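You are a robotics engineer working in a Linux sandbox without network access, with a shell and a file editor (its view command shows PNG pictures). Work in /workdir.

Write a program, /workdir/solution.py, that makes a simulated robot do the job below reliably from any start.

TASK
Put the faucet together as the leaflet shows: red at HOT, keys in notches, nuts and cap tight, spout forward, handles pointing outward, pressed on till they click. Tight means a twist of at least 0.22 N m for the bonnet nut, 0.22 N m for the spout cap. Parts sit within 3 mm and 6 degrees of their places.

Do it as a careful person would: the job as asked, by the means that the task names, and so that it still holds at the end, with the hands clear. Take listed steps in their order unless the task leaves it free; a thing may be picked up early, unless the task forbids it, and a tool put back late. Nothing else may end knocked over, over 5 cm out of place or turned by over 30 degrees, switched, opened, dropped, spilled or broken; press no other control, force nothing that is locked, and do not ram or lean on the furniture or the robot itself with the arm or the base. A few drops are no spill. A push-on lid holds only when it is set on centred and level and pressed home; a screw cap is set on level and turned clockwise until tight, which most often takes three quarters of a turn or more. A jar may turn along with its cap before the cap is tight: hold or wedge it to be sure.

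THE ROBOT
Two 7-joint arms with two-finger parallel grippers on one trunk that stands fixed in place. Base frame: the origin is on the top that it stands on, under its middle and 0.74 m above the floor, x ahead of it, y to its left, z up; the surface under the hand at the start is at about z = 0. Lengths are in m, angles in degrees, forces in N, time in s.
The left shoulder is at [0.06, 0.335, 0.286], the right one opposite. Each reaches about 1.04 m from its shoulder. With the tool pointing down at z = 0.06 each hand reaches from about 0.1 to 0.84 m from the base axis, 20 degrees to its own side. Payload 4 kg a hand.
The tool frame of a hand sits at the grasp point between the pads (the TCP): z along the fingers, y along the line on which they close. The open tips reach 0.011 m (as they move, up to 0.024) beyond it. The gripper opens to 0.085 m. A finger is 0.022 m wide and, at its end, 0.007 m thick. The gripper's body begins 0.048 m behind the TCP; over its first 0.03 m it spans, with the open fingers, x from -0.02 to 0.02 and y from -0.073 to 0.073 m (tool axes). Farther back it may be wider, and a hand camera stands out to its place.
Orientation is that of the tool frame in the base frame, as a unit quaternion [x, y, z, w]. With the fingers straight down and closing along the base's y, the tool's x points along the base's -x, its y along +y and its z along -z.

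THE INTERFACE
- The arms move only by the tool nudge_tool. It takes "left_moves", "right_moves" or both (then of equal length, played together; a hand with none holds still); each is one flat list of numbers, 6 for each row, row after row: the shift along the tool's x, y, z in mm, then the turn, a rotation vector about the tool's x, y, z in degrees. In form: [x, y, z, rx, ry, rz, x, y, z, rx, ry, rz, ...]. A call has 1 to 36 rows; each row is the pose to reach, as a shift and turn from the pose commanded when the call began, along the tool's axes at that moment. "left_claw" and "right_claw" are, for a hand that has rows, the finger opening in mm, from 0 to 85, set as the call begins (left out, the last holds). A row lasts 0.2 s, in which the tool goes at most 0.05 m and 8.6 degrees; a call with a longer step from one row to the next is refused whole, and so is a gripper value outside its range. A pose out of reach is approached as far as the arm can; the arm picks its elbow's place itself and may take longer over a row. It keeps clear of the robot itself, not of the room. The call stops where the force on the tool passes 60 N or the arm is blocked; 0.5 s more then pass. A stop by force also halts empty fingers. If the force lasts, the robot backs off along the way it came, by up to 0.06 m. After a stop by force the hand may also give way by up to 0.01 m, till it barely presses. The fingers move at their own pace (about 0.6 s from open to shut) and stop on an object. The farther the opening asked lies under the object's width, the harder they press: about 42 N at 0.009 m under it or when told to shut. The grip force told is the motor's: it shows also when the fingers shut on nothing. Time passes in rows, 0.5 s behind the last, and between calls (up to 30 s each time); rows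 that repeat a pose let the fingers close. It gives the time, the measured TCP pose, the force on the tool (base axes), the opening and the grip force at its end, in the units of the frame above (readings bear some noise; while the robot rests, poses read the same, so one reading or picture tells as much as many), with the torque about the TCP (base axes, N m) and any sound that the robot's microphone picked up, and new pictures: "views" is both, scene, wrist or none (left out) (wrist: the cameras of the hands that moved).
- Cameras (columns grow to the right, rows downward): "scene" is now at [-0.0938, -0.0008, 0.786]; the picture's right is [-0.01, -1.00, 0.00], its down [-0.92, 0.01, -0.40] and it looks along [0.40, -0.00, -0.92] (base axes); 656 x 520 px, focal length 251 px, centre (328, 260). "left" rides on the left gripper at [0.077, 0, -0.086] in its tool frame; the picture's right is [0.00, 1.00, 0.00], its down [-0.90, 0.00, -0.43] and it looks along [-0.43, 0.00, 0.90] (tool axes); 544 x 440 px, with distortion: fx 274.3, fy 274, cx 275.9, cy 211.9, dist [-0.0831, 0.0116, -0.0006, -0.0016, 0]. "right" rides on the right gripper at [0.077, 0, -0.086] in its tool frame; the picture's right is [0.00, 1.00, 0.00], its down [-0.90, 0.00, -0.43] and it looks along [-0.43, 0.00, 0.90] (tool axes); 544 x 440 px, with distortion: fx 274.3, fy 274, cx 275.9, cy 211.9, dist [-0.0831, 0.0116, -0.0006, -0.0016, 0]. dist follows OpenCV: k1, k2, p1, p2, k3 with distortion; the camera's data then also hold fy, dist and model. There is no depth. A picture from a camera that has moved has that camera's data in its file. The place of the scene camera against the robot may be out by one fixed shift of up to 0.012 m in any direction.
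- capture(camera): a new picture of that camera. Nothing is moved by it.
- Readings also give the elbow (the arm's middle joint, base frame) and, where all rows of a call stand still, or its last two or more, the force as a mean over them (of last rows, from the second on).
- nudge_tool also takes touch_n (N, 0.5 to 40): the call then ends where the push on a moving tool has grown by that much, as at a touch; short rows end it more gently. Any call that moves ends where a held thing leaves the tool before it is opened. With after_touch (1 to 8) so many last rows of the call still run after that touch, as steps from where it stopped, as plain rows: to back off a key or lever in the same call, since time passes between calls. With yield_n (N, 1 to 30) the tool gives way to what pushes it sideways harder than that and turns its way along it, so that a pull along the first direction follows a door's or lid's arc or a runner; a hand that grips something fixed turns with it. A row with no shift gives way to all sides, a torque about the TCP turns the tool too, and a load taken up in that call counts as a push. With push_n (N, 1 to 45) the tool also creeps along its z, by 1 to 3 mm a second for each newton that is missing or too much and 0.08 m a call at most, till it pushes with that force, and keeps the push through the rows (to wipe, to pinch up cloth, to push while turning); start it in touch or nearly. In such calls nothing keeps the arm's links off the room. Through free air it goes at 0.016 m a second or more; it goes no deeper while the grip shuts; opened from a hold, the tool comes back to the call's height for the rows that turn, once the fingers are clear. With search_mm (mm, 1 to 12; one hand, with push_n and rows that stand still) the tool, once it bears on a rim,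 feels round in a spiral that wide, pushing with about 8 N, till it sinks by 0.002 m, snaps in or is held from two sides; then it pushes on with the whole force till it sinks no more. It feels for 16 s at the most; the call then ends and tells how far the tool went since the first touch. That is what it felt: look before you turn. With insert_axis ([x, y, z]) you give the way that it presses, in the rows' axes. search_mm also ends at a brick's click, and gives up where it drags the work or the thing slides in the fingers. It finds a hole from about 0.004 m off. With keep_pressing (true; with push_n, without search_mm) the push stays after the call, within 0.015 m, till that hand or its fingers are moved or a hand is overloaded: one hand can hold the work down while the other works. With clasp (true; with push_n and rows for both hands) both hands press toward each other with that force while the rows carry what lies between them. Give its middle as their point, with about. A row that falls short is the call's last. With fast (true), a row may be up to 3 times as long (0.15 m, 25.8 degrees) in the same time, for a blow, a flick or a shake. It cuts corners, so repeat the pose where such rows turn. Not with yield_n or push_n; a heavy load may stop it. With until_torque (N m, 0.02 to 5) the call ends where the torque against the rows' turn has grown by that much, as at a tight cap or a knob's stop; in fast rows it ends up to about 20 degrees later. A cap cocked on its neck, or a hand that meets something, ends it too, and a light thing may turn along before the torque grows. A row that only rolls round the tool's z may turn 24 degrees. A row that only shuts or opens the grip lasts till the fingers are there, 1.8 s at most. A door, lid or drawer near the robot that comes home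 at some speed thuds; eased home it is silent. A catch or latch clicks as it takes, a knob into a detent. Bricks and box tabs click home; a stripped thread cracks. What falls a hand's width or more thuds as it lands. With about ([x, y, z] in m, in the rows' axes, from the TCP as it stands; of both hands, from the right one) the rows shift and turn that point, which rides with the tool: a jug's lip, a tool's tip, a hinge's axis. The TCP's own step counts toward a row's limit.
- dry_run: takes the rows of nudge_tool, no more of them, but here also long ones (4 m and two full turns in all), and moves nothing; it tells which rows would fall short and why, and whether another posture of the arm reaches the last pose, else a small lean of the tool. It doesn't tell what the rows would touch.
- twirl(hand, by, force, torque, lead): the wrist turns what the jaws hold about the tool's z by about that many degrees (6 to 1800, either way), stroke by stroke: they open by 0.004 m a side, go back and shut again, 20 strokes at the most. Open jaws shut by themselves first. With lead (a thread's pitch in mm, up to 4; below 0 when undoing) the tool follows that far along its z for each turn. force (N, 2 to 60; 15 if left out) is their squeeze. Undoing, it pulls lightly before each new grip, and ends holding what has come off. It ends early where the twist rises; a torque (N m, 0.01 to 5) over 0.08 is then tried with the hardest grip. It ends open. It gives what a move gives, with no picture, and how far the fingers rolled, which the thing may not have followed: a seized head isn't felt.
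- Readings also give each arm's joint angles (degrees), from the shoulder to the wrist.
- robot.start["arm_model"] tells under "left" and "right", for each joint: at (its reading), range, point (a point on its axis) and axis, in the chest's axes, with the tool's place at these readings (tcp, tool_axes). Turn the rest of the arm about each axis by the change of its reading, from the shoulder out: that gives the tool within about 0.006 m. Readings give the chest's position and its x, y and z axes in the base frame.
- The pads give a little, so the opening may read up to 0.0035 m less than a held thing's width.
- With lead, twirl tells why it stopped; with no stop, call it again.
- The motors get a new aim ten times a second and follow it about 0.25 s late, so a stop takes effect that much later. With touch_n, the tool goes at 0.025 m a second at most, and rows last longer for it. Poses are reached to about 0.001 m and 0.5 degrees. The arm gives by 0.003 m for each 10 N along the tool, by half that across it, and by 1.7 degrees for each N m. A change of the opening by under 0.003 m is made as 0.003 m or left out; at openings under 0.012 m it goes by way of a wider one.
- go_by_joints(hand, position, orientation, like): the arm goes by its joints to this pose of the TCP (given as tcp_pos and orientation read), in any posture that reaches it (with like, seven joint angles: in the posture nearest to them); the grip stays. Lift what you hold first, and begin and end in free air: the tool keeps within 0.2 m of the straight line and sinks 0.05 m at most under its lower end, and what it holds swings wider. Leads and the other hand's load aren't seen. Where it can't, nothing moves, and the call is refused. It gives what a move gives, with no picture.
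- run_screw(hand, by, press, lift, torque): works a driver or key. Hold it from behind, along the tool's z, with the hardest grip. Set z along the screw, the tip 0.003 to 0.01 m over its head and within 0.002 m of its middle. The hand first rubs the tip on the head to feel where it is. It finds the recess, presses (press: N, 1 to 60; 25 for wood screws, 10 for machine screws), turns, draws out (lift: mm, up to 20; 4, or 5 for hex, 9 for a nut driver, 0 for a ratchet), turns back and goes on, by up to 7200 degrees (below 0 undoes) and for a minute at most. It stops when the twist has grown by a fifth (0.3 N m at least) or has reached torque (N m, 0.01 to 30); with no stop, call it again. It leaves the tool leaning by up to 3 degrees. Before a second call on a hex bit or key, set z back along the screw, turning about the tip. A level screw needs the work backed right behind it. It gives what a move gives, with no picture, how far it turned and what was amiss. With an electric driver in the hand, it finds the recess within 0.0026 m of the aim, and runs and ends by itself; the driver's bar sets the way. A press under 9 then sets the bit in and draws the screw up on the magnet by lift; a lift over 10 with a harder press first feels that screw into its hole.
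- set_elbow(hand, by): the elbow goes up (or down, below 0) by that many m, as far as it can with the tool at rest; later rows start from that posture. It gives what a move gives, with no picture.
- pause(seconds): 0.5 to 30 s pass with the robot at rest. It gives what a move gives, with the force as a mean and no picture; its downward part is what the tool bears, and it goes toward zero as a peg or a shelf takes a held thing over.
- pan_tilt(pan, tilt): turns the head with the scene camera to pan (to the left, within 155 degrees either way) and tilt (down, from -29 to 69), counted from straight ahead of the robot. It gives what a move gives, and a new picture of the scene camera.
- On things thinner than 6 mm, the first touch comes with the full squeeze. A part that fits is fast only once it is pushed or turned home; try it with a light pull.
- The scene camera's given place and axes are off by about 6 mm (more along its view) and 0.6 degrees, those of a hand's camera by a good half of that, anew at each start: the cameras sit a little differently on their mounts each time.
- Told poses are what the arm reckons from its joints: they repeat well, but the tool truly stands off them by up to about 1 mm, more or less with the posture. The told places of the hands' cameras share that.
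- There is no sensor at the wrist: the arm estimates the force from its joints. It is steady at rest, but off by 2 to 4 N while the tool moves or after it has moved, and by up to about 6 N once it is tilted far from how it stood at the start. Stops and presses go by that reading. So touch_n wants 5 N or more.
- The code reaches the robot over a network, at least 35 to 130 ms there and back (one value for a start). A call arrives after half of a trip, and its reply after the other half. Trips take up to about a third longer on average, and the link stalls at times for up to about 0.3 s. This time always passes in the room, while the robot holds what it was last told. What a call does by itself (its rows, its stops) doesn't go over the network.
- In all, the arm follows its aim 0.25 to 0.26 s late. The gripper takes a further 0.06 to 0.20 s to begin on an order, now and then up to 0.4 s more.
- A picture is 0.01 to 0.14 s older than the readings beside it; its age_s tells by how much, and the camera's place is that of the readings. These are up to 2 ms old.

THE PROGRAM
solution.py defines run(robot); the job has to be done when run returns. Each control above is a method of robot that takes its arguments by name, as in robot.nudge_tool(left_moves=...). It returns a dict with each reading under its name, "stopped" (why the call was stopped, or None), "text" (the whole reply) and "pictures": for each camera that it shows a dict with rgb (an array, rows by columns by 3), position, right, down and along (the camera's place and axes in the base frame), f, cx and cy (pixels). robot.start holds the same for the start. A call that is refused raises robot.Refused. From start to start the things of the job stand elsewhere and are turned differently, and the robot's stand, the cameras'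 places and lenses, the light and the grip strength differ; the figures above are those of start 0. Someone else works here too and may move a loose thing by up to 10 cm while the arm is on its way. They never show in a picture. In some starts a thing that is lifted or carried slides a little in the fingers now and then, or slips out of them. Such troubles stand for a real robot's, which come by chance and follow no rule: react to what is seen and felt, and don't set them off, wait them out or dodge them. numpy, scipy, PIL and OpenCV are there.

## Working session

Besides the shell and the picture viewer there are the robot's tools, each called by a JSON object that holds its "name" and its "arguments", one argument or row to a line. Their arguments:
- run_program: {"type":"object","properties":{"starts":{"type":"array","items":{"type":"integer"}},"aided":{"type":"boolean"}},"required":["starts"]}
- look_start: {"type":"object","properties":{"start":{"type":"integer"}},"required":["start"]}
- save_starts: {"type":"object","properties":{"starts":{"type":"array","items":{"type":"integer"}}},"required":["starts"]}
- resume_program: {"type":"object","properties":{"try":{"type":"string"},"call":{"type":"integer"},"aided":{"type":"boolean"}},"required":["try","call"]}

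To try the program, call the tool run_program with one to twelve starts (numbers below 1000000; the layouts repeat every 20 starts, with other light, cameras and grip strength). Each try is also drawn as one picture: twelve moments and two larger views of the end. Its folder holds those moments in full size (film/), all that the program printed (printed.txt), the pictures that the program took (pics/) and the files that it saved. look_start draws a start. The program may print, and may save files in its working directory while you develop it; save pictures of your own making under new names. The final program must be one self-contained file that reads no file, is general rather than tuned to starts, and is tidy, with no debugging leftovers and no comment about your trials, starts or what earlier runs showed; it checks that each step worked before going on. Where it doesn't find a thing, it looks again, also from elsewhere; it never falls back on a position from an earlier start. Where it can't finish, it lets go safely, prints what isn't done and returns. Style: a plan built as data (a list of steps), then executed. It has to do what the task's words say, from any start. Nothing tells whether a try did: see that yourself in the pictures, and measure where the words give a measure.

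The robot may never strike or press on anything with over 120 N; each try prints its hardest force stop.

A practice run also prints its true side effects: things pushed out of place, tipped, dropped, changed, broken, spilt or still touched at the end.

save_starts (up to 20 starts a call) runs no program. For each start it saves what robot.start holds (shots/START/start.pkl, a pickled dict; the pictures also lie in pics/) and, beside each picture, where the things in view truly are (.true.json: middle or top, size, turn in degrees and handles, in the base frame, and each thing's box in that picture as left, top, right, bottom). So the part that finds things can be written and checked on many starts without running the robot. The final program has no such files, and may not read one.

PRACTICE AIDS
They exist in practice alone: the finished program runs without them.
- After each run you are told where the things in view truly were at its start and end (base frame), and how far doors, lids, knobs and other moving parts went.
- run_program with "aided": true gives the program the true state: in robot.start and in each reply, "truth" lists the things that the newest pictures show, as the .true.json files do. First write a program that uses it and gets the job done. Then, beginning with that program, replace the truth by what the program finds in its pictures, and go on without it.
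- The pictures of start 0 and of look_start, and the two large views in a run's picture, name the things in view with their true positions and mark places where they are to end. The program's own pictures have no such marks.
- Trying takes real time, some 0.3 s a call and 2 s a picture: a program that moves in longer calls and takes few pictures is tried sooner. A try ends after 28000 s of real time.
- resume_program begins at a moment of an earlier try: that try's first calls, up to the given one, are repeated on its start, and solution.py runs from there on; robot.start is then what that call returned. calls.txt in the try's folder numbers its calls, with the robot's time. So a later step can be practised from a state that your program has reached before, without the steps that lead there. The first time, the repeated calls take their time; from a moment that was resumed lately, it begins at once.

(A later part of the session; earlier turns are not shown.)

```bash
cd /workdir && cat src/a_head.py src/b_shapes.py src/c_models.py
```

```text
"""Puts the faucet together as its leaflet shows.

Every thing has a small geometric model. The models are matched to camera pictures to find the things,
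and serve as obstacles when grasps and arm paths are planned. PLAN, at the end, lists the steps.

Poses are 4x4 matrices in the base frame, lengths are in metres and angles in degrees; only the
models are written in millimetres.
"""
import itertools
from copy import copy
from dataclasses import dataclass
from functools import cached_property, lru_cache

import cv2
import numpy as np
from scipy.interpolate import PchipInterpolator
from scipy.linalg import block_diag
from scipy.spatial.transform import Rotation

MM = 0.001
X, Y, Z = np.eye(3)
UPRIGHT = np.eye(4)
DOWN = np.diag([-1.0, 1.0, -1.0, 1.0])


class Setback(Exception):
    """Something did not work out, but may at another attempt."""


# ---------------------------------------------------------------- poses

def frame(position=(0, 0, 0), rotation=np.eye(3)):
    pose = np.eye(4)
    pose[:3, :3], pose[:3, 3] = rotation, position
    return pose


def shift(x=0.0, y=0.0, z=0.0):
    return frame((x, y, z))


def turn(axis, degrees):
    return frame(rotation=cv2.Rodrigues(np.radians(degrees) * np.asarray(axis, float))[0])


def carry(pose, points):
    return points @ pose[:3, :3].T + pose[:3, 3]


def carry_back(pose, points):
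    return (points - pose[:3, 3]) @ pose[:3, :3]


def invert(pose):
    return np.linalg.inv(pose)


def displaced(pose, change, pivot=np.zeros(3)):
    """The pose after a shift and a turn (rotation vector, radians) in base axes, about a point of its own."""
    rotation = cv2.Rodrigues(np.array(change[3:], float))[0] @ pose[:3, :3]
    return frame(carry(pose, pivot) + change[:3] - rotation @ pivot, rotation)


def difference(pose, origin, pivot=np.zeros(3)):
    """The change that displaces origin to pose."""
    turned = Rotation.from_matrix(pose[:3, :3] @ origin[:3, :3].T)
    return np.r_[carry(pose, pivot) - carry(origin, pivot), turned.as_rotvec()]


def apart(one, other):
    """Distance and angle between two poses."""
    change = difference(one, other)
    return length(change[:3]), np.degrees(length(change[3:]))


def is_near(one, other):
    """Whether two poses are both known and hardly differ."""
    return one is not None and other is not None and np.all(np.less(apart(one, other), (4 * MM, 10)))


def length(vectors):
    return np.sqrt(np.einsum('...i,...i', vectors, vectors))


def unit(vectors):
    return vectors / np.maximum(length(vectors), 1e-12)[..., None]


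def tilt_of(pose):
    return np.degrees(np.arccos(np.clip(pose[2, 2], -1, 1)))


def yaw_of(pose):
    return np.degrees(np.arctan2(pose[1, 0] - pose[0, 1], pose[0, 0] + pose[1, 1]))


def wrapped(degrees):
    return (degrees + 180) % 360 - 180


def grid(*axes):
    return np.stack(np.meshgrid(*axes, indexing='ij'), -1).reshape(-1, len(axes)).astype(float)


def thinned(rows, count):
    """At most count of the rows, spread over all of them."""
    return rows if len(rows) <= count else rows[np.linspace(0, len(rows) - 1, count).astype(int)]


# ---------------------------------------------------------------- shapes
# A shape has sharp edges (rows of point and tangent) and a skin (rows of point and normal).

def outside(*gaps):
    """Signed distance to a solid, from the signed distances to its bounding faces."""
    worst = np.maximum.reduce(gaps)
    return np.where(worst > 0, np.sqrt(sum(np.maximum(gap, 0) ** 2 for gap in gaps)), worst)


class Block:
    """A box, given by its spans along x, y and z; its edges are rounded by bevel."""

    def __init__(self, colour, *spans, bevel=0):
        self.colour, self.bevel = colour, bevel * MM
        low, high = np.array(spans, float).T * MM
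        self.centre, self.half = (low + high) / 2, (high - low) / 2
        pitch = max(1.2 * MM, self.half.max() / 14)
        ticks = [(np.arange(n) + 0.5) / n * 2 - 1 for n in np.ceil(2 * self.half / pitch).astype(int)]
        edges, skin = [], []
        for i, axis in enumerate(np.eye(3)):
            rows = grid(*[ticks[k] if k == i else [-1, 1] for k in range(3)])
            edges.append(np.c_[self.centre + rows * self.half, np.tile(axis, (len(rows), 1))])
            rows = grid(*[[-1, 1] if k == i else ticks[k] for k in range(3)])
            skin.append(np.c_[self.centre + rows * self.half, rows * axis])
        self.edges, self.skin = np.vstack(edges), np.vstack(skin)

    def distance(self, points):
        return outside(*(np.abs(points - self.centre) - self.half + self.bevel).T) - self.bevel

    def covers(self, points, margin=0.0):
        """Which points are over or under it."""
        return np.all(np.abs(points - self.centre)[:, :2] < self.half[:2] - margin, 1)

    def contour(self, eye):
        """All edges of a sharp box; of a rounded one, those that turn away from the eye."""
        if not self.bevel:
            return self.edges
        points, tangents = np.hsplit(self.edges, 2)
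        outward = np.sign(points - self.centre) * (1 - tangents)
        normals = unit(np.cross(tangents, eye - points))
        normals *= np.sign(np.einsum('ij,ij->i', normals, outward))[:, None]
        return np.c_[points + self.bevel * (normals - outward), tangents][np.all(normals * outward >= 0, 1)]


class Tube:
    """A round shape, swept smoothly through rows of (x, y, z, radius) that share one y."""

    def __init__(self, colour, *rows, bore=0, rims=(0, -1)):
        self.colour, self.bore, self.rows = colour, bore * MM, np.array(rows, float) * MM
        arc = np.r_[0, np.cumsum(length(np.diff(self.rows, axis=0)))]
        pitch = max(1.5 * MM, arc[-1] / 70)
        fine = PchipInterpolator(arc, self.rows)(np.linspace(0, arc[-1], max(3, int(arc[-1] / pitch))))
        centres, radii = fine[:, None, :3], fine[:, None, 3:]
        ahead = unit(np.gradient(centres, axis=0))
        angles = np.linspace(0, 2 * np.pi, 36, endpoint=False)[:, None]
        spokes = np.cos(angles) * np.cross(Y, ahead) + np.sin(angles) * Y
        around = np.cross(ahead, spokes)
        surface = centres + radii * spokes
        self.mesh = np.concatenate([surface, unit(np.cross(around, np.gradient(surface, axis=0)))], -1)
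        edges, skin = [np.empty((0, 6))], [self.mesh[:, ::2].reshape(-1, 6)] * int(arc[-1] > 2 * MM)
        for end in rims:
            outer, normal = radii[end].item(), np.tile(ahead[end] * (-1 if end == 0 else 1), (len(angles), 1))
            edges += [np.c_[centres[end] + r * spokes[end], around[end]] for r in (outer, self.bore) if r]
            skin += [np.c_[centres[end] + r * spokes[end], normal] for r in np.linspace(self.bore, outer, 5)[1:-1]]
        self.edges, self.skin = np.vstack(edges), np.vstack(skin)

    def distance(self, points):
        nearest = np.inf
        for start, end in zip(self.rows, self.rows[1:]):
            span, offsets = length((end - start)[:3]), points - start[:3]
            along = offsets @ (end - start)[:3] / span
            radial = np.sqrt(np.maximum(np.einsum('ij,ij->i', offsets, offsets) - along ** 2, 0))
            side = radial - start[3] - (end - start)[3] * np.clip(along / span, 0, 1)
            if self.bore:
                side = np.maximum(side, self.bore - radial)
            nearest = np.minimum(nearest, outside(side, np.abs(along - span / 2) - span / 2))
        return nearest

    def contour(self, eye):
        """The rims, and the places where the surface turns away from the eye."""
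        facing = np.einsum('ijk,ijk->ij', unit(eye - self.mesh[..., :3]), self.mesh[..., 3:])
        found = []
        for here, there, f0, f1 in ((self.mesh[:-1], self.mesh[1:], facing[:-1], facing[1:]),
                                    (self.mesh, np.roll(self.mesh, 1, 1), facing, np.roll(facing, 1, 1))):
            flips = f0 * f1 < 0
            found.append(here[flips] + (there - here)[flips] * (f0[flips] / (f0 - f1)[flips])[:, None])
        points, normals = np.hsplit(np.vstack(found), 2)
        return np.vstack([self.edges, np.c_[points, unit(np.cross(normals, eye - points))]])


def lathe(colour, *profile, at=(0, 0), **more):
    """An upright Tube through rows of (z, radius)."""
    return Tube(colour, *[(*at, z, radius) for z, radius in profile], **more)


def tip_reach(opening):
    """How far the fingertips are beyond the TCP."""
    return np.sqrt(0.05715 ** 2 - (opening / 2 - 0.0049) ** 2) - 0.0325


class Grasp:
    """A way to hold a thing. The fingertips pass a place by bite and lie off it by aside (mm). The hand is spun about
    that place's z, pitched about the line on which it closes and rolled about the fingers. Only a final grasp will do
    for fitting the thing."""

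    def __init__(self, place, spin, width, pitch=0, bite=0, final=True, penalty=0.0, roll=0, aside=0):
        self.spin, self.width, self.penalty = spin, width * MM, penalty + min(abs(pitch), 45) / 25
        self.tool = (place @ turn(Z, spin) @ DOWN @ turn(Y, pitch) @ turn(Z, roll)
                     @ shift(aside * MM, 0, bite * MM - tip_reach(self.width)))
        self.final = final and self.tool[2, 2] < -0.85


def round_grasps(width, height, pitches, **more):
    """Grasps across a round thing, from all sides."""
    return [Grasp(shift(z=height * MM), spin, width, pitch, **more)
            for spin in range(0, 360, 15) for pitch in pitches]


def end_grasps(height, bite):
    """Grasps of a round thing by its two ends, for when it lies against something."""
    return [grasp for roll in (-90, 90) for aside in (0, -7, 7)
            for grasp in round_grasps(height, height / 2, [90], bite=bite, penalty=2, roll=roll, aside=aside)]


class Thing:
    """A rigid thing: its shapes, the ways to lie and to be held, and its pose (None while unknown)."""

    def __init__(self, name, shapes, rests=(UPRIGHT,), grasps=(), round_=False, key=None, berth=0.0, set_downs=(),
                 reversible=False):
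        self.name, self.shapes, self.grasps, self.colour = name, shapes, grasps, shapes[0].colour
        self.round, self.key, self.berth, self.reversible = round_, key, berth, reversible
        self.skin = np.vstack([shape.skin for shape in shapes])
        self.colours = np.concatenate([[shape.colour] * len(shape.skin) for shape in shapes])
        bare = self.distance(self.skin[:, :3] + 0.3 * MM * self.skin[:, 3:]) > 0
        self.skin, self.colours = self.skin[bare], self.colours[bare]
        self.middle = (self.skin[:, :3].min(0) + self.skin[:, :3].max(0)) / 2
        self.reach = length(self.skin[:, :3] - self.middle).max()
        self.rests = [self.grounded(way) for way in rests]
        self.set_downs = [self.grounded(way) for way in set_downs or rests[:2]]
        self.pose, self.fitted = None, False
        self.lost_at, self.stops, self.approaches = None, [], []

    def grounded(self, pose):
        """The pose, raised or lowered so that the thing's lowest point is at height 0."""
        return shift(z=-carry(pose, self.skin[:, :3])[:, 2].min()) @ pose

    def at(self, pose):
        """A likeness of the thing at another pose."""
        other = copy(self)
        other.pose = pose
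        return other

    def attitudes(self):
        """Poses on the ground, with the middle over the origin, that cover all the ways to be turned."""
        for tilt in np.arange(0, 91 if self.reversible else 181, 22.5 if self.round else 30):
            around = np.linspace(0, 360, max(1, round(12 * np.sin(np.radians(tilt)))), endpoint=False)
            for yaw, spin in itertools.product(*((around, [0]) if self.round else (range(0, 360, 30), around))):
                yield self.grounded(turn(Z, yaw) @ turn(Y, tilt) @ turn(Z, spin) @ frame(-self.middle))

    @property
    def centre(self):
        return carry(self.pose, self.middle)

    def distance(self, points):
        """Signed distances of points that are given in the thing's own frame."""
        return np.minimum.reduce([shape.distance(points) for shape in self.shapes])

    def hides(self, points, eye):
        """Which points it hides from the eye, all in its own frame."""
        rays = unit(eye - points)
        closest = np.einsum('ij,ij->i', self.middle - points, rays)
        miss = length(points + rays * closest[:, None] - self.middle)
        chord = np.sqrt(np.maximum(self.reach ** 2 - miss ** 2, 0))
        gone, last = np.maximum(closest - chord, MM), np.minimum(closest + chord, length(eye - points))
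        hidden, active = np.zeros(len(points), bool), np.flatnonzero(gone < last)
        for stride in MM * 1.2 ** np.arange(14):
            if not len(active):
                break
            gaps = self.distance(points[active] + rays[active] * gone[active, None])
            hidden[active] = gaps < -0.3 * MM
            gone[active] += np.maximum(gaps + 0.5 * MM, stride)
            active = active[~hidden[active] & (gone[active] < last[active])]
        return hidden

    def seen_from(self, eye, pose, count=200):
        """The edges (point, tangent), the coloured spots and their colours that show from the eye."""
        eye = carry_back(pose, eye)
        edges = thinned(np.vstack([shape.contour(eye) for shape in self.shapes]), 2 * count)
        rays, normals = unit(eye - self.skin[:, :3]), self.skin[:, 3:]
        facing = np.einsum('ij,ij->i', rays, normals)
        mirrors_ceiling = (2 * facing[:, None] * normals - rays) @ pose[2, :3] > 0.55
        spots = np.flatnonzero((facing > 0.4) & ((self.colours != 'chrome') | mirrors_ceiling))
        spots = thinned(spots, count)
        shows = ~self.hides(np.vstack([edges[:, :3], self.skin[spots, :3]]), eye)
        edges, spots = edges[shows[:len(edges)]], spots[shows[len(edges):]]
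        return (np.c_[carry(pose, edges[:, :3]), edges[:, 3:] @ pose[:3, :3].T],
                carry(pose, self.skin[spots, :3]), self.colours[spots])


# ---------------------------------------------------------------- the things of the job
# A part's origin is the middle of its foot; keys, levers and the spout's tube lie along its x.
# The body's x points away from the user and its y toward HOT.

SEAT_Y = 101.6


def o_ring(colour, height, radius):
    """The two edges of a thin seal round a part."""
    return lathe(colour, (height - 0.9, radius), (height + 0.9, radius))


def cartridge(colour):
    shapes = [lathe(colour, (0, 9.7), (35.3, 9.7)), lathe('brass', (35.3, 4.8), (60.3, 4.8)), o_ring(colour, 8.4, 9.7)]
    key = Thing('key', [Block('white', (9, 13.6), (-1.9, 1.9), (19, 32.5))])
    grasps = (round_grasps(10, 42, [0]) + round_grasps(10, 43, [-20, 20]) + round_grasps(10, 44.5, [-45, -35, 35, 45])
              + round_grasps(19.5, 8, [-90, -70, 70, 90], bite=4)
              + round_grasps(10, 47, [-90, -70, 70, 90], bite=4, penalty=0.5) + end_grasps(60.3, 3))
    for grasp in grasps:
        grasp.penalty += 0.4 * (1 - grasp.tool[0, 0])
    return Thing(f'{colour} cartridge', shapes, [UPRIGHT, turn(Y, -90)], grasps, True, key, berth=0.002)


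def nut():
    shapes = [lathe('chrome', (0, 19.7), (20, 19.6), bore=15.6, rims=(0,)),
              lathe('chrome', (20, 19.6), (24, 19.4), bore=5.9, rims=(-1,)),
              lathe('chrome', (20, 15.6), (21, 15.6), bore=5.9, rims=(0,))]
    grasps = (round_grasps(38.5, 5, [0]) + round_grasps(38.5, 10, [-45, -20, 20, 45], final=False)
              + round_grasps(38.5, 14, [-135, 135, 180]) + round_grasps(38.5, 12, [-90, 90], bite=6) + end_grasps(24, 0))
    return Thing('bonnet nut', shapes, [UPRIGHT, turn(Y, 90), turn(Y, 180)], grasps, True)


def diverter():
    shapes = [lathe('pale', (0, 7.3), (24.2, 7.3)), lathe('pale', (24.2, 5.9), (40, 5.9)), o_ring('pale', 7.3, 7.3)]
    grasps = (round_grasps(12, 29.5, [0]) + round_grasps(12, 33, [-20, 20]) + round_grasps(12, 31, [-35, 35])
              + round_grasps(14.5, 11, [-45, 45], bite=-2.5) + round_grasps(14.5, 12, [-90, 90], bite=4)
              + end_grasps(40, 2))
    return Thing('diverter', shapes, [UPRIGHT, turn(Y, 90)], grasps, True)


def ring():
    grasps = (round_grasps(44, 1.7, [0]) + round_grasps(44, 4.5, [-15, 15], penalty=1)
              + round_grasps(44, 3.9, [-90, -50, 50, 90], bite=4) + end_grasps(7.7, -8))
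    shapes = [lathe('dark', (0, 21.9), (7.7, 21.9), bore=14.6)]
    return Thing('bearing ring', shapes, [UPRIGHT, turn(Y, 90)], grasps, True, set_downs=[UPRIGHT, turn(Y, 40)],
                 reversible=True)


def spout():
    path = [(19, 24.4), (40, 31.3), (70, 44.4), (120, 70.8), (148, 84.6), (169, 87.3), (182, 79.3), (188.5, 47)]
    shapes = [lathe('chrome', (0, 20.7), (49.5, 20.7), bore=14),
              Tube('chrome', *[(x, 0, z, 9.5) for x, z in path], rims=(-1,))]
    rolls = [(0, 12)] + [(side * roll, bite) for roll, bite in ((20, 11), (45, 9), (50, 4), (62, 6), (90, 7))
                         for side in (1, -1)]
    grasps = [Grasp(shift(x * MM, 0, z * MM) @ turn((0.9, 0, 0.435), roll), spin, 19, pitch, bite, final=x == 70,
                    penalty=abs(roll) / 25 + (spin == 0) + abs(x - 70) / 8)
              for x, z in ((70, 44.4), (52, 36.2), (92, 55.6)) for spin in (0, 180) for roll, bite in rolls
              for pitch in range(-40, 41, 20) if x > 60 or abs(pitch) < 30]
    on_nozzle, on_side = turn(Y, 14), [turn(X, side * 90) @ turn(Z, -side * 3.4) for side in (1, -1)]
    tipping = [on_nozzle, turn(X, 10) @ on_nozzle, turn(X, -10) @ on_nozzle, *on_side]
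    return Thing('spout', shapes, [UPRIGHT, on_nozzle, *on_side], grasps, set_downs=tipping)


def cap():
    shapes = [lathe('chrome', (0, 20), (25, 20), bore=14.3, rims=(0,)), lathe('chrome', (25, 20), (30.4, 17)),
              lathe('chrome', (30.4, 17), (33.2, 8), (34, 0.1), rims=())]
    grasps = (round_grasps(39.5, 8, [0]) + round_grasps(39.5, 10, [-45, -20, 20, 45], final=False)
              + round_grasps(39.5, 16, [-135, 135, 180]) + round_grasps(39.5, 13, [-90, 90], bite=6) + end_grasps(34, 6))
    return Thing('spout cap', shapes, [UPRIGHT, turn(Y, 90), turn(Y, 180)], grasps, True)


def handle(colour):
    shapes = [lathe('chrome', (0, 18.6), (33.4, 10.5), bore=5.4), lathe(colour, (33.4, 8.8), (34.5, 8.8), rims=(-1,)),
              Block('chrome', (8, 71.8), (-6.5, 6.5), (22.6, 31.3), bevel=3.3)]
    grasps = [Grasp(shift(x * MM, 0, 27 * MM), spin, 12.7, pitch, 8, penalty=(x - 29) / 20 + (spin == 0) / 2)
              for x, lean in ((29, 20), (45, 40), (60, 40)) for spin in (0, 180) for pitch in range(-lean, 41, 20)]
    round_tip = [(55, 4), (75, 4), (95, 4), (115, 4), (133, -3), (146, -1), (160, 1.5), (180, 4), (200, 1.5)]
    grasps += [Grasp(shift(x * MM, 0, 27 * MM) @ turn(Y, angle), spin, 12.7, bite=bite, penalty=2.8 - bite / 4)
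               for x in (35, 55) for angle, bite in round_tip if x > 50 or angle > 150 for spin in (0, 180)]
    grasps += [grasp for grasp in round_grasps(35.5, 8, [-90, 90], bite=3, penalty=2) if grasp.tool[0, 2] > -0.6]
    grasps += [Grasp(shift(x * MM, 0, 27 * MM) @ turn(Z, angle) @ turn(Y, 90), spin, 8.7, bite=4, aside=aside,
                     penalty=abs(aside) / 4)
               for x in (35, 58) for angle in range(-110, 111, 20) if x > 50 or abs(angle) > 60
               for spin in (90, 270) for aside in (0, -6, 6)[:3 if x > 50 else 1]]
    on_side, lever_up = [turn(X, side * 101) @ turn(Z, -side * 6) for side in (1, -1)], turn(Y, -102)
    tipping = [UPRIGHT, turn(Y, -25), turn(X, 28), turn(X, -28), *on_side, lever_up]
    return Thing(f'{colour} handle', shapes, [UPRIGHT, *on_side, turn(Y, 177), lever_up], grasps, set_downs=tipping)


def socket(y, heights, radius, bore=0):
    """Something on the body that a part goes into or over."""
    return Thing('socket', [lathe('brass', *[(z, radius) for z in heights], at=(0, y), bore=bore, rims=(-1,))])


POST = socket(0, (72, 142), 13.1, 8.7)
HOT_SEAT, COLD_SEAT = (socket(y, (72, 97.2), 14.5, 10.7) for y in (SEAT_Y, -SEAT_Y))
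HOT_STEM, COLD_STEM = (socket(y, (112, 132.3), 4.8) for y in (SEAT_Y, -SEAT_Y))


def body():
    shapes = [Block('brown', (-60, 60), (-150, 150), (0, 52), bevel=3),
              Block('chrome', (-26.2, 26.2), (-131, 131), (45, 72), bevel=4)]
    shapes += [Block('white', (-56.1, -33.7), (y - 30.3, y + 30.3), (52.2, 52.4)) for y in (SEAT_Y, -SEAT_Y)]
    return Thing('faucet body', shapes + POST.shapes + HOT_SEAT.shapes + COLD_SEAT.shapes)


def board():
    shapes = [Block('wood', (-144.5, 144.5), (-149.5, 149.5), (0, 9)),
              lathe('wood', (9, 12.8), (41, 12.8), at=(109.7, 115.2), rims=(-1,)),
              lathe('wood', (9, 16), (60.5, 16), at=(-76, 115.2), bore=12.2, rims=(-1,))]
    return Thing('board', shapes)


def leaflet():
    shapes = [Block('white', (0, 3), (-210, 210), (8, 305)), Block('white', (0, 3), (-20, 20), (0, 8))]
    return Thing('leaflet', shapes, [turn(Y, 30)], berth=0.004)


def easel():
    """The foot of the stand that the leaflet leans on."""
    return Thing('easel', [Block('dark', (15, 193), (-210, 210), (0, 20))])


def open_fingers():
    """The pale faces that the wide open fingers turn to their hand's camera, in the tool frame."""
    return Thing('fingers', [Block('pale', (10.9, 11), span, (-26.8, 7.25)) for span in ((-49.25, -44.2), (44.2, 49.25))])


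def robot_stand():
    shapes = [lathe('white', (0, 50), (340, 54), at=(60, y)) for y in (335, -335)]
    shapes += [lathe('dark', (0, 49), (50, 49)), Block('dark', (-50, 73), (-34, 34), (50, 92)),
               Tube('dark', (0, 0, 60, 24), (-160, 0, 760, 28)), Block('dark', (-210, -50), (-80, 80), (720, 880))]
    return Thing('robot', shapes, berth=0.004)
```

```bash
cd /workdir && cat src/i_plan.py src/j_hands.py
```

```text
# ---------------------------------------------------------------- choosing grasps

APPROACH = 0.05  # from how far back the open fingers come in


@dataclass
class Stance:
    """How an arm stands to hold a part at a pose: its tool pose there, its postures before and after."""
    cost: float
    tool: np.ndarray
    opening: float
    rise: float
    backed_off: np.ndarray
    lifted: np.ndarray


@dataclass
class Move:
    """One carrying of a part, from where it is to the target pose."""
    arm: Arm
    grasp: Grasp
    pick: Stance
    place: Stance
    target: np.ndarray
    final: bool

    @property
    def cost(self):
        return self.grasp.penalty + self.pick.cost + self.place.cost + effort(self.pick.lifted, self.place.lifted) / 8


class Planner:
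    """Finds the moves that take one part to its place, by way of the table where one grasp will not do."""

    def __init__(self, bench, part):
        self.bench, self.rig, self.part = bench, bench.rig, part
        self.stances, self.rises, self.least_gap = {}, {}, 0.8 * MM

    def rise(self, pose):
        """How far the part has to be lifted from a pose to be clear of what is round it."""
        key = np.round(carry(pose, np.array([0 * Z, Z])), 3).tobytes() if self.part.round else pose.tobytes()
        if key not in self.rises:
            rises = np.arange(0.03, 0.125, 0.005)
            balls = placed(np.array([shift(z=rise) @ pose for rise in rises]), load_balls(self.part, UPRIGHT))
            gaps = np.minimum(self.bench.room.gaps(balls, [self.part]).min(1), TRAVEL_GAP + MM)
            self.rises[key] = rises[np.argmax(gaps >= gaps.max() - MM / 2)]
        return self.rises[key]

    def stance(self, arm, grasp, pose):
        tool = pose @ grasp.tool
        key = arm, grasp.width, (np.round(tool, 4) + 0.0).tobytes()
        if key not in self.stances:
            self.stances[key] = self.find_stance(arm, grasp, tool, pose) if tool[2, 2] < -0.35 else None
        return self.stances[key]

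    def find_stance(self, arm, grasp, tool, pose):
        def gap(opening, way, shares):
            tools = np.array([frame(share * way) @ tool for share in shares])
            return self.bench.room.gaps(placed(tools, np.vstack([hand_balls(opening), WRIST_BALLS])), [self.part]).min()

        back, up, lean = -APPROACH * tool[:3, 2], self.rise(pose) * Z, tilt_of(tool @ DOWN)
        if gap(grasp.width, up, (0, 0.25, 0.5, 0.75, 1)) < self.least_gap or self.staleness(tool) > 5:
            return None
        for spare in (0.024, 0.014, 0.008):
            opening = grasp.width + spare
            tightest = gap(opening, back, (0, 0.25, 0.6))
            if opening <= WIDE_OPEN and tightest > self.least_gap and gap(opening, back, [1]) > 5 * MM:
                break
        else:
            return None
        for twist in TWISTS:
            postures = (arm.posture(frame(way) @ tool, twist) for way in (0 * Z, back, up))
            joints = np.array(list(itertools.takewhile(lambda row: row is not None, postures)))
            if len(joints) < 3 or np.ptp(joints, axis=0).max() > 45:
                continue
            if self.bench.room.gaps(arm.link_balls(joints)).min() > 8 * MM:
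                to_limits = np.min(np.minimum(joints - JOINT_RANGES[:, 0], JOINT_RANGES[:, 1] - joints))
                beside = self.rig.clearance(arm, joints[:1], opening, [self.part], False, False, False).min()
                cost = (12 * MM / max(beside + MM, MM) + max(1 - tightest / (3 * MM), 0) + 0.024 / spare
                        + abs(twist) / 40 + 3 / (to_limits + 3) + lean / 50 + (lean / 50) ** 4 + self.staleness(tool))
                return Stance(cost, tool, opening, up[2], *joints[1:])
        return None

    def staleness(self, tool):
        """A penalty for being like the earlier approaches to the part, which have not settled the matter."""
        unlike = np.array([apart(tool @ flip, earlier) for earlier in self.part.approaches
                           for flip in (UPRIGHT, turn(Z, 180))]).reshape(-1, 2) / (0.015, 30)
        return 3 * np.exp(-length(unlike) ** 2).sum()

    def moves(self, source, targets, final=False):
        """The moves from the source pose to one of the targets, the best first."""
        found = []
        for arm, grasp in itertools.product(self.rig.arms, self.part.grasps):
            pick = (grasp.final or not final) and self.stance(arm, grasp, source)
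            for target in targets if pick else ():
                lying = self.part.round and abs(target[2, 2]) < 0.9
                for pose in [target @ turn(Z, half - grasp.spin) for half in (0, 180)] if lying else [target]:
                    place = self.stance(arm, grasp, pose)
                    found += [Move(arm, grasp, pick, place, pose, final)] if place else []
        return sorted(found, key=lambda move: move.cost)

    def free_spots(self, near):
        """Places on the table with room for the part and a hand, the handiest first."""
        spots = grid(*[np.arange(low, high, 0.03) for low, high in zip(*WORK_AREA)], [0])
        radius = min(self.part.reach, 0.05)
        spots = spots[self.bench.on_table(spots, radius + 0.06)]
        gaps = self.bench.room.gaps(np.c_[spots + 0.005 * Z, np.full(len(spots), radius + 0.01)], [self.part], False)
        spans = np.array([length((spots - arm.shoulder)[:, :2]) for arm in self.rig.arms])
        costs = length(spots - near) + 2 * np.maximum(np.abs(spans - 0.46).max(0) - 0.14, 0) - 6 * gaps
        chosen = []
        for i in np.argsort(costs):
            if gaps[i] > 0.012 and len(chosen) < 7 and all(length(spots[i] - other) > 0.08 for other in chosen):
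                chosen.append(spots[i])
        return chosen

    def table_poses(self, spot, way):
        """The part set down on a spot in one way, turned in all directions that there is room for and that
        have not been tried."""
        way = frame(-carry(way, self.part.middle) * (1, 1, 0)) @ way
        poses = np.array([frame(spot) @ turn(Z, yaw) @ way for yaw in range(0, 360, 30)])
        balls = placed(poses, load_balls(self.part, UPRIGHT))
        return [pose for pose in poses[self.bench.room.gaps(balls, [self.part], table=False).min(1) > 0.012]
                if all(apart(pose, earlier)[0] > 0.02 or apart(pose, earlier)[1] > 20 for earlier in self.part.stops)]

    def first_move(self, source, goal, spots, stops, ways):
        """The first move toward the goal with so many stops on the spots, each more upright than the last; or None."""
        if not stops:
            spins = range(0, 360, 15) if self.part.round and self.part.key is None else [0]
            return next(iter(self.moves(source, [goal @ turn(Z, spin) for spin in spins], True)), None)
        for spot, way in itertools.product(spots, ways):
            better = [other for other in ways if tilt_of(other) < tilt_of(way) - 20]
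            if (stops > 1) != (tilt_of(way) > 45):
                continue
            tried = set()
            for move in self.moves(source, self.table_poses(spot, way)):
                settled = self.bench.at_rest(self.part, move.target)
                key = np.round(settled[:3, 2 if self.part.round and stops > 1 else 0], 1).tobytes()
                if key not in tried and self.first_move(settled, goal, [spot], stops - 1, better):
                    return move
                tried.add(key)
        return None

    def next_move(self, goal, direct=True):
        """The next move toward the goal: with the fewest stops, and with room to spare if there is one.
        Where no whole way can be foreseen, any move to a free spot; None if no hand can get at the part."""
        source, here = self.part.pose, self.part.centre * (1, 1, 0)
        spots = self.free_spots((here + goal[:3, 3] * (1, 1, 0)) / 2) + [here]
        for self.least_gap in (0.8 * MM, -1.5 * MM):
            self.stances = {}
            for stops in range(1 - direct, 3):
                move = self.first_move(source, goal, spots, stops, self.part.set_downs)
                if move:
                    return move
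        return self.move_aside(spots)

    def move_aside(self, spots):
        """A move that leaves the part on one of the spots, as upright as can be; or None."""
        as_it_lies = self.part.grounded(frame(rotation=self.part.pose[:3, :3]))
        for way, spot in itertools.product([*self.part.set_downs, as_it_lies], spots):
            for move in self.moves(self.part.pose, self.table_poses(spot, way)):
                return move
        return None

    def hold(self, grasps):
        """The best arm, grasp and stance for working on the part where it is."""
        options = [(arm, grasp, stance) for arm in self.rig.arms for grasp in grasps
                   if (stance := self.stance(arm, grasp, self.part.pose))]
        if not options:
            raise Setback(f'no hand can get at the {self.part.name}')
        return min(options, key=lambda o: o[1].penalty + o[2].cost + effort(o[0].joints, o[2].backed_off) / 4)

    def way_down(self, arm):
        """A pose on the table for the part that the arm holds, and the stance for it."""
        grasp = Grasp(UPRIGHT, 0, arm.opening / MM)
        grasp.tool = invert(arm.first_grip)
        spins = [turn(Z, spin) for spin in (range(0, 360, 30) if self.part.round else [0])]
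        ways = [*self.part.set_downs, self.part.grounded(frame(rotation=(arm.tool @ arm.grip)[:3, :3]))]
        for way, spot in itertools.product(ways, self.free_spots(arm.tool[:3, 3] * (1, 1, 0))):
            options = [(pose @ spin, stance) for pose in self.table_poses(spot, way) for spin in spins
                       if (stance := self.stance(arm, grasp, pose @ spin))]
            if options:
                return min(options, key=lambda option: option[1].cost + effort(arm.joints, option[1].lifted) / 4)
        raise Setback(f'no place to put the {self.part.name} down')


# ---------------------------------------------------------------- handling parts

TOUCH = 6  # newtons
TIGHT = 0.4  # newton metres
SEATED = 4 * MM  # how much too high a seated part may seem to be
SEARCH = [0 * X] + [carry(turn(Z, angle), radius * MM * X)
                    for radius, first in ((1.3, 0), (2.5, 30)) for angle in first + np.array([0, 180, 60, 240, 120, 300])]
KEY_SEARCH = (0, 4, -4, 8, -8, 13, -13)


class Hands:
    """Picks parts up, sets them down and works on them. Whatever goes wrong, the hand ends in free air."""

    def __init__(self, bench):
        self.bench, self.rig = bench, bench.rig

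    def reach_for(self, part, arm, grasp, stance, opening=None):
        """Brings the fingers to the part, after a last look at it."""
        part.approaches.append(stance.tool)
        self.rig.set_fingers(arm, stance.opening if opening is None else opening)
        self.rig.travel(arm, stance.backed_off)
        self.bench.confirm(part, self.rig.snap(arm))
        tool = part.pose @ grasp.tool
        self.rig.slide(arm, tool @ shift(z=-0.9 * APPROACH))
        self.rig.slide(arm, tool, 4 * MM, touch_n=TOUCH + 1)
        if apart(arm.tool, tool)[0] > 7 * MM:
            self.back_off(arm)
            raise Setback(f'the {arm.name} hand met something on its way to the {part.name}')

    def back_off(self, arm, opening=None):
        if opening is not None:
            self.rig.set_fingers(arm, opening)
        self.rig.slide(arm, arm.aim @ shift(z=-APPROACH), 10 * MM)

    def close_on(self, part, arm, grasp, stance):
        self.reach_for(part, arm, grasp, stance)
        self.rig.set_fingers(arm, 0)
        if not -3.5 * MM < arm.opening - grasp.width < 4.5 * MM:
            self.back_off(arm, stance.opening)
            raise Setback(f'the fingers missed the {part.name}')

    def pick_up(self, part, move):
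        arm = move.arm
        self.close_on(part, arm, move.grasp, move.pick)
        arm.grip = arm.first_grip = invert(arm.tool) @ part.pose
        arm.load, part.pose, part.fitted = part, None, False
        if self.rig.slide(arm, shift(z=move.pick.rise) @ arm.aim, 5 * MM, touch_n=15)['stopped']:
            self.let_go(arm, move.pick)
            raise Setback(f'the {part.name} did not come along')

    def let_go(self, arm, stance):
        arm.load.pose, arm.load = arm.tool @ arm.grip, None
        self.back_off(arm, stance.opening)

    def check_hold(self, arm):
        """Makes sure that the load is still between the fingers."""
        if arm.opening < 4 * MM:
            part, arm.load = arm.load, None
            part.lost_at = arm.tool @ arm.grip
            self.back_off(arm)
            raise Setback(f'the {part.name} has slipped out of the fingers')

    def look_at_load(self, arm):
        self.check_hold(arm)
        view = self.rig.snap(arm)
        self.bench.check_grip(arm, view)
        return view

    def carry_to(self, arm, pose, stride=0.02, **options):
        """Takes the load straight to a pose."""
        self.rig.slide(arm, pose @ invert(arm.grip), stride, **options)
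        self.check_hold(arm)

    def set_down(self, arm, target, stance):
        """Puts the load on the table."""
        part = arm.load
        self.rig.travel(arm, stance.lifted)
        self.look_at_load(arm)
        self.carry_to(arm, shift(z=0.02) @ target)
        self.carry_to(arm, shift(z=-1.5 * MM) @ target, 3 * MM, touch_n=TOUCH)
        self.let_go(arm, stance)
        part.pose = self.bench.at_rest(part, part.pose)
        part.stops.append(target)

    def lower(self, arm, target, entry):
        """Lowers the load onto the target pose, past a mouth that is entry higher; returns how high it is left."""
        part, levels = arm.load, [(-1.5 * MM, TOUCH)]
        if not part.round and entry > 0.02:
            levels = [(entry - 8 * MM, TOUCH), (entry / 2 - 4 * MM, 2 * TOUCH), (-1.5 * MM, 2 * TOUCH)]
        for level, force in levels:
            self.carry_to(arm, shift(z=level) @ target, 3.5 * MM, touch_n=force)
            if not part.round:
                self.look_at_load(arm)
            height = (arm.tool @ arm.grip - target)[2, 3]
            if height > entry - SEATED:
                break
        return height

    def insert(self, move, socket):
        """Puts the load into or over a socket; where it catches, tries again a little aside or turned."""
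        arm, part, place = move.arm, move.arm.load, invert(self.bench.body.pose) @ move.target
        entry, offsets, spins = socket.skin[:, 2].max() - place[2, 3], list(SEARCH), list(KEY_SEARCH)
        self.rig.travel(arm, move.place.lifted)
        while offsets and spins:
            body_pose = self.bench.locate_socket(socket, arm, self.look_at_load(arm))
            target = frame(offsets[0]) @ body_pose @ place @ turn(Z, spins[0])
            self.carry_to(arm, shift(z=move.place.rise - 8 * MM) @ target)
            height = self.lower(arm, target, entry)
            if height < SEATED:
                self.let_go(arm, move.place)
                return
            (spins if part.key and height < entry / 2 else offsets).pop(0)
            self.rig.slide(arm, shift(z=move.place.rise - height) @ arm.aim, 8 * MM)
        raise Setback(f'the {part.name} does not go on')

    def unload(self, arm):
        """Frees a hand of what it may still hold."""
        self.rig.set_fingers(arm, 0)
        if arm.opening < 4 * MM:
            arm.load.lost_at, arm.load = arm.tool @ arm.grip, None
        else:
            self.set_down(arm, *Planner(self.bench, arm.load).way_down(arm))

    def screw(self, part):
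        """Turns the part clockwise until it is tight."""
        grasps = [grasp for grasp in part.grasps if grasp.final]
        arm, grasp, stance = Planner(self.bench, part).hold(grasps)
        self.reach_for(part, arm, grasp, stance)
        for _ in range(3):
            reply = self.rig.note(self.rig.robot.twirl(hand=arm.name, by=1200, torque=TIGHT, lead=1.5))
            if reply['stopped']:
                break
        self.back_off(arm)
        if 'torque' not in (reply['stopped'] or ''):
            raise Setback(f'the {part.name} does not get tight')

    def press(self, part):
        """Presses on the part's top with shut fingers until it clicks."""
        grasps = [Grasp(shift(z=part.skin[:, 2].max()), spin, 0, bite=-1.5) for spin in range(0, 360, 30)]
        arm, grasp, stance = Planner(self.bench, part).hold(grasps)
        self.reach_for(part, arm, grasp, stance, opening=0)
        for force in (20, 30, 40):
            if 'snap' not in self.rig.sounds:
                self.rig.nudge(arm, [arm.aim] * 10, push_n=force)
        self.back_off(arm)
        if 'snap' not in self.rig.sounds:
            raise Setback(f'the {part.name} does not click')

    def swivel(self, part, angle):
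        """Turns a fitted part about its axis."""
        arm, grasp, stance = Planner(self.bench, part).hold([grasp for grasp in part.grasps if grasp.final])
        self.close_on(part, arm, grasp, stance)
        grip, shares = invert(part.pose) @ arm.aim, np.linspace(0, 1, 3 + int(abs(angle) / 6))[1:]
        self.rig.nudge(arm, [part.pose @ turn(Z, share * angle) @ grip for share in shares], touch_n=20)
        part.pose = arm.tool @ invert(grip)
        self.back_off(arm, stance.opening)
```

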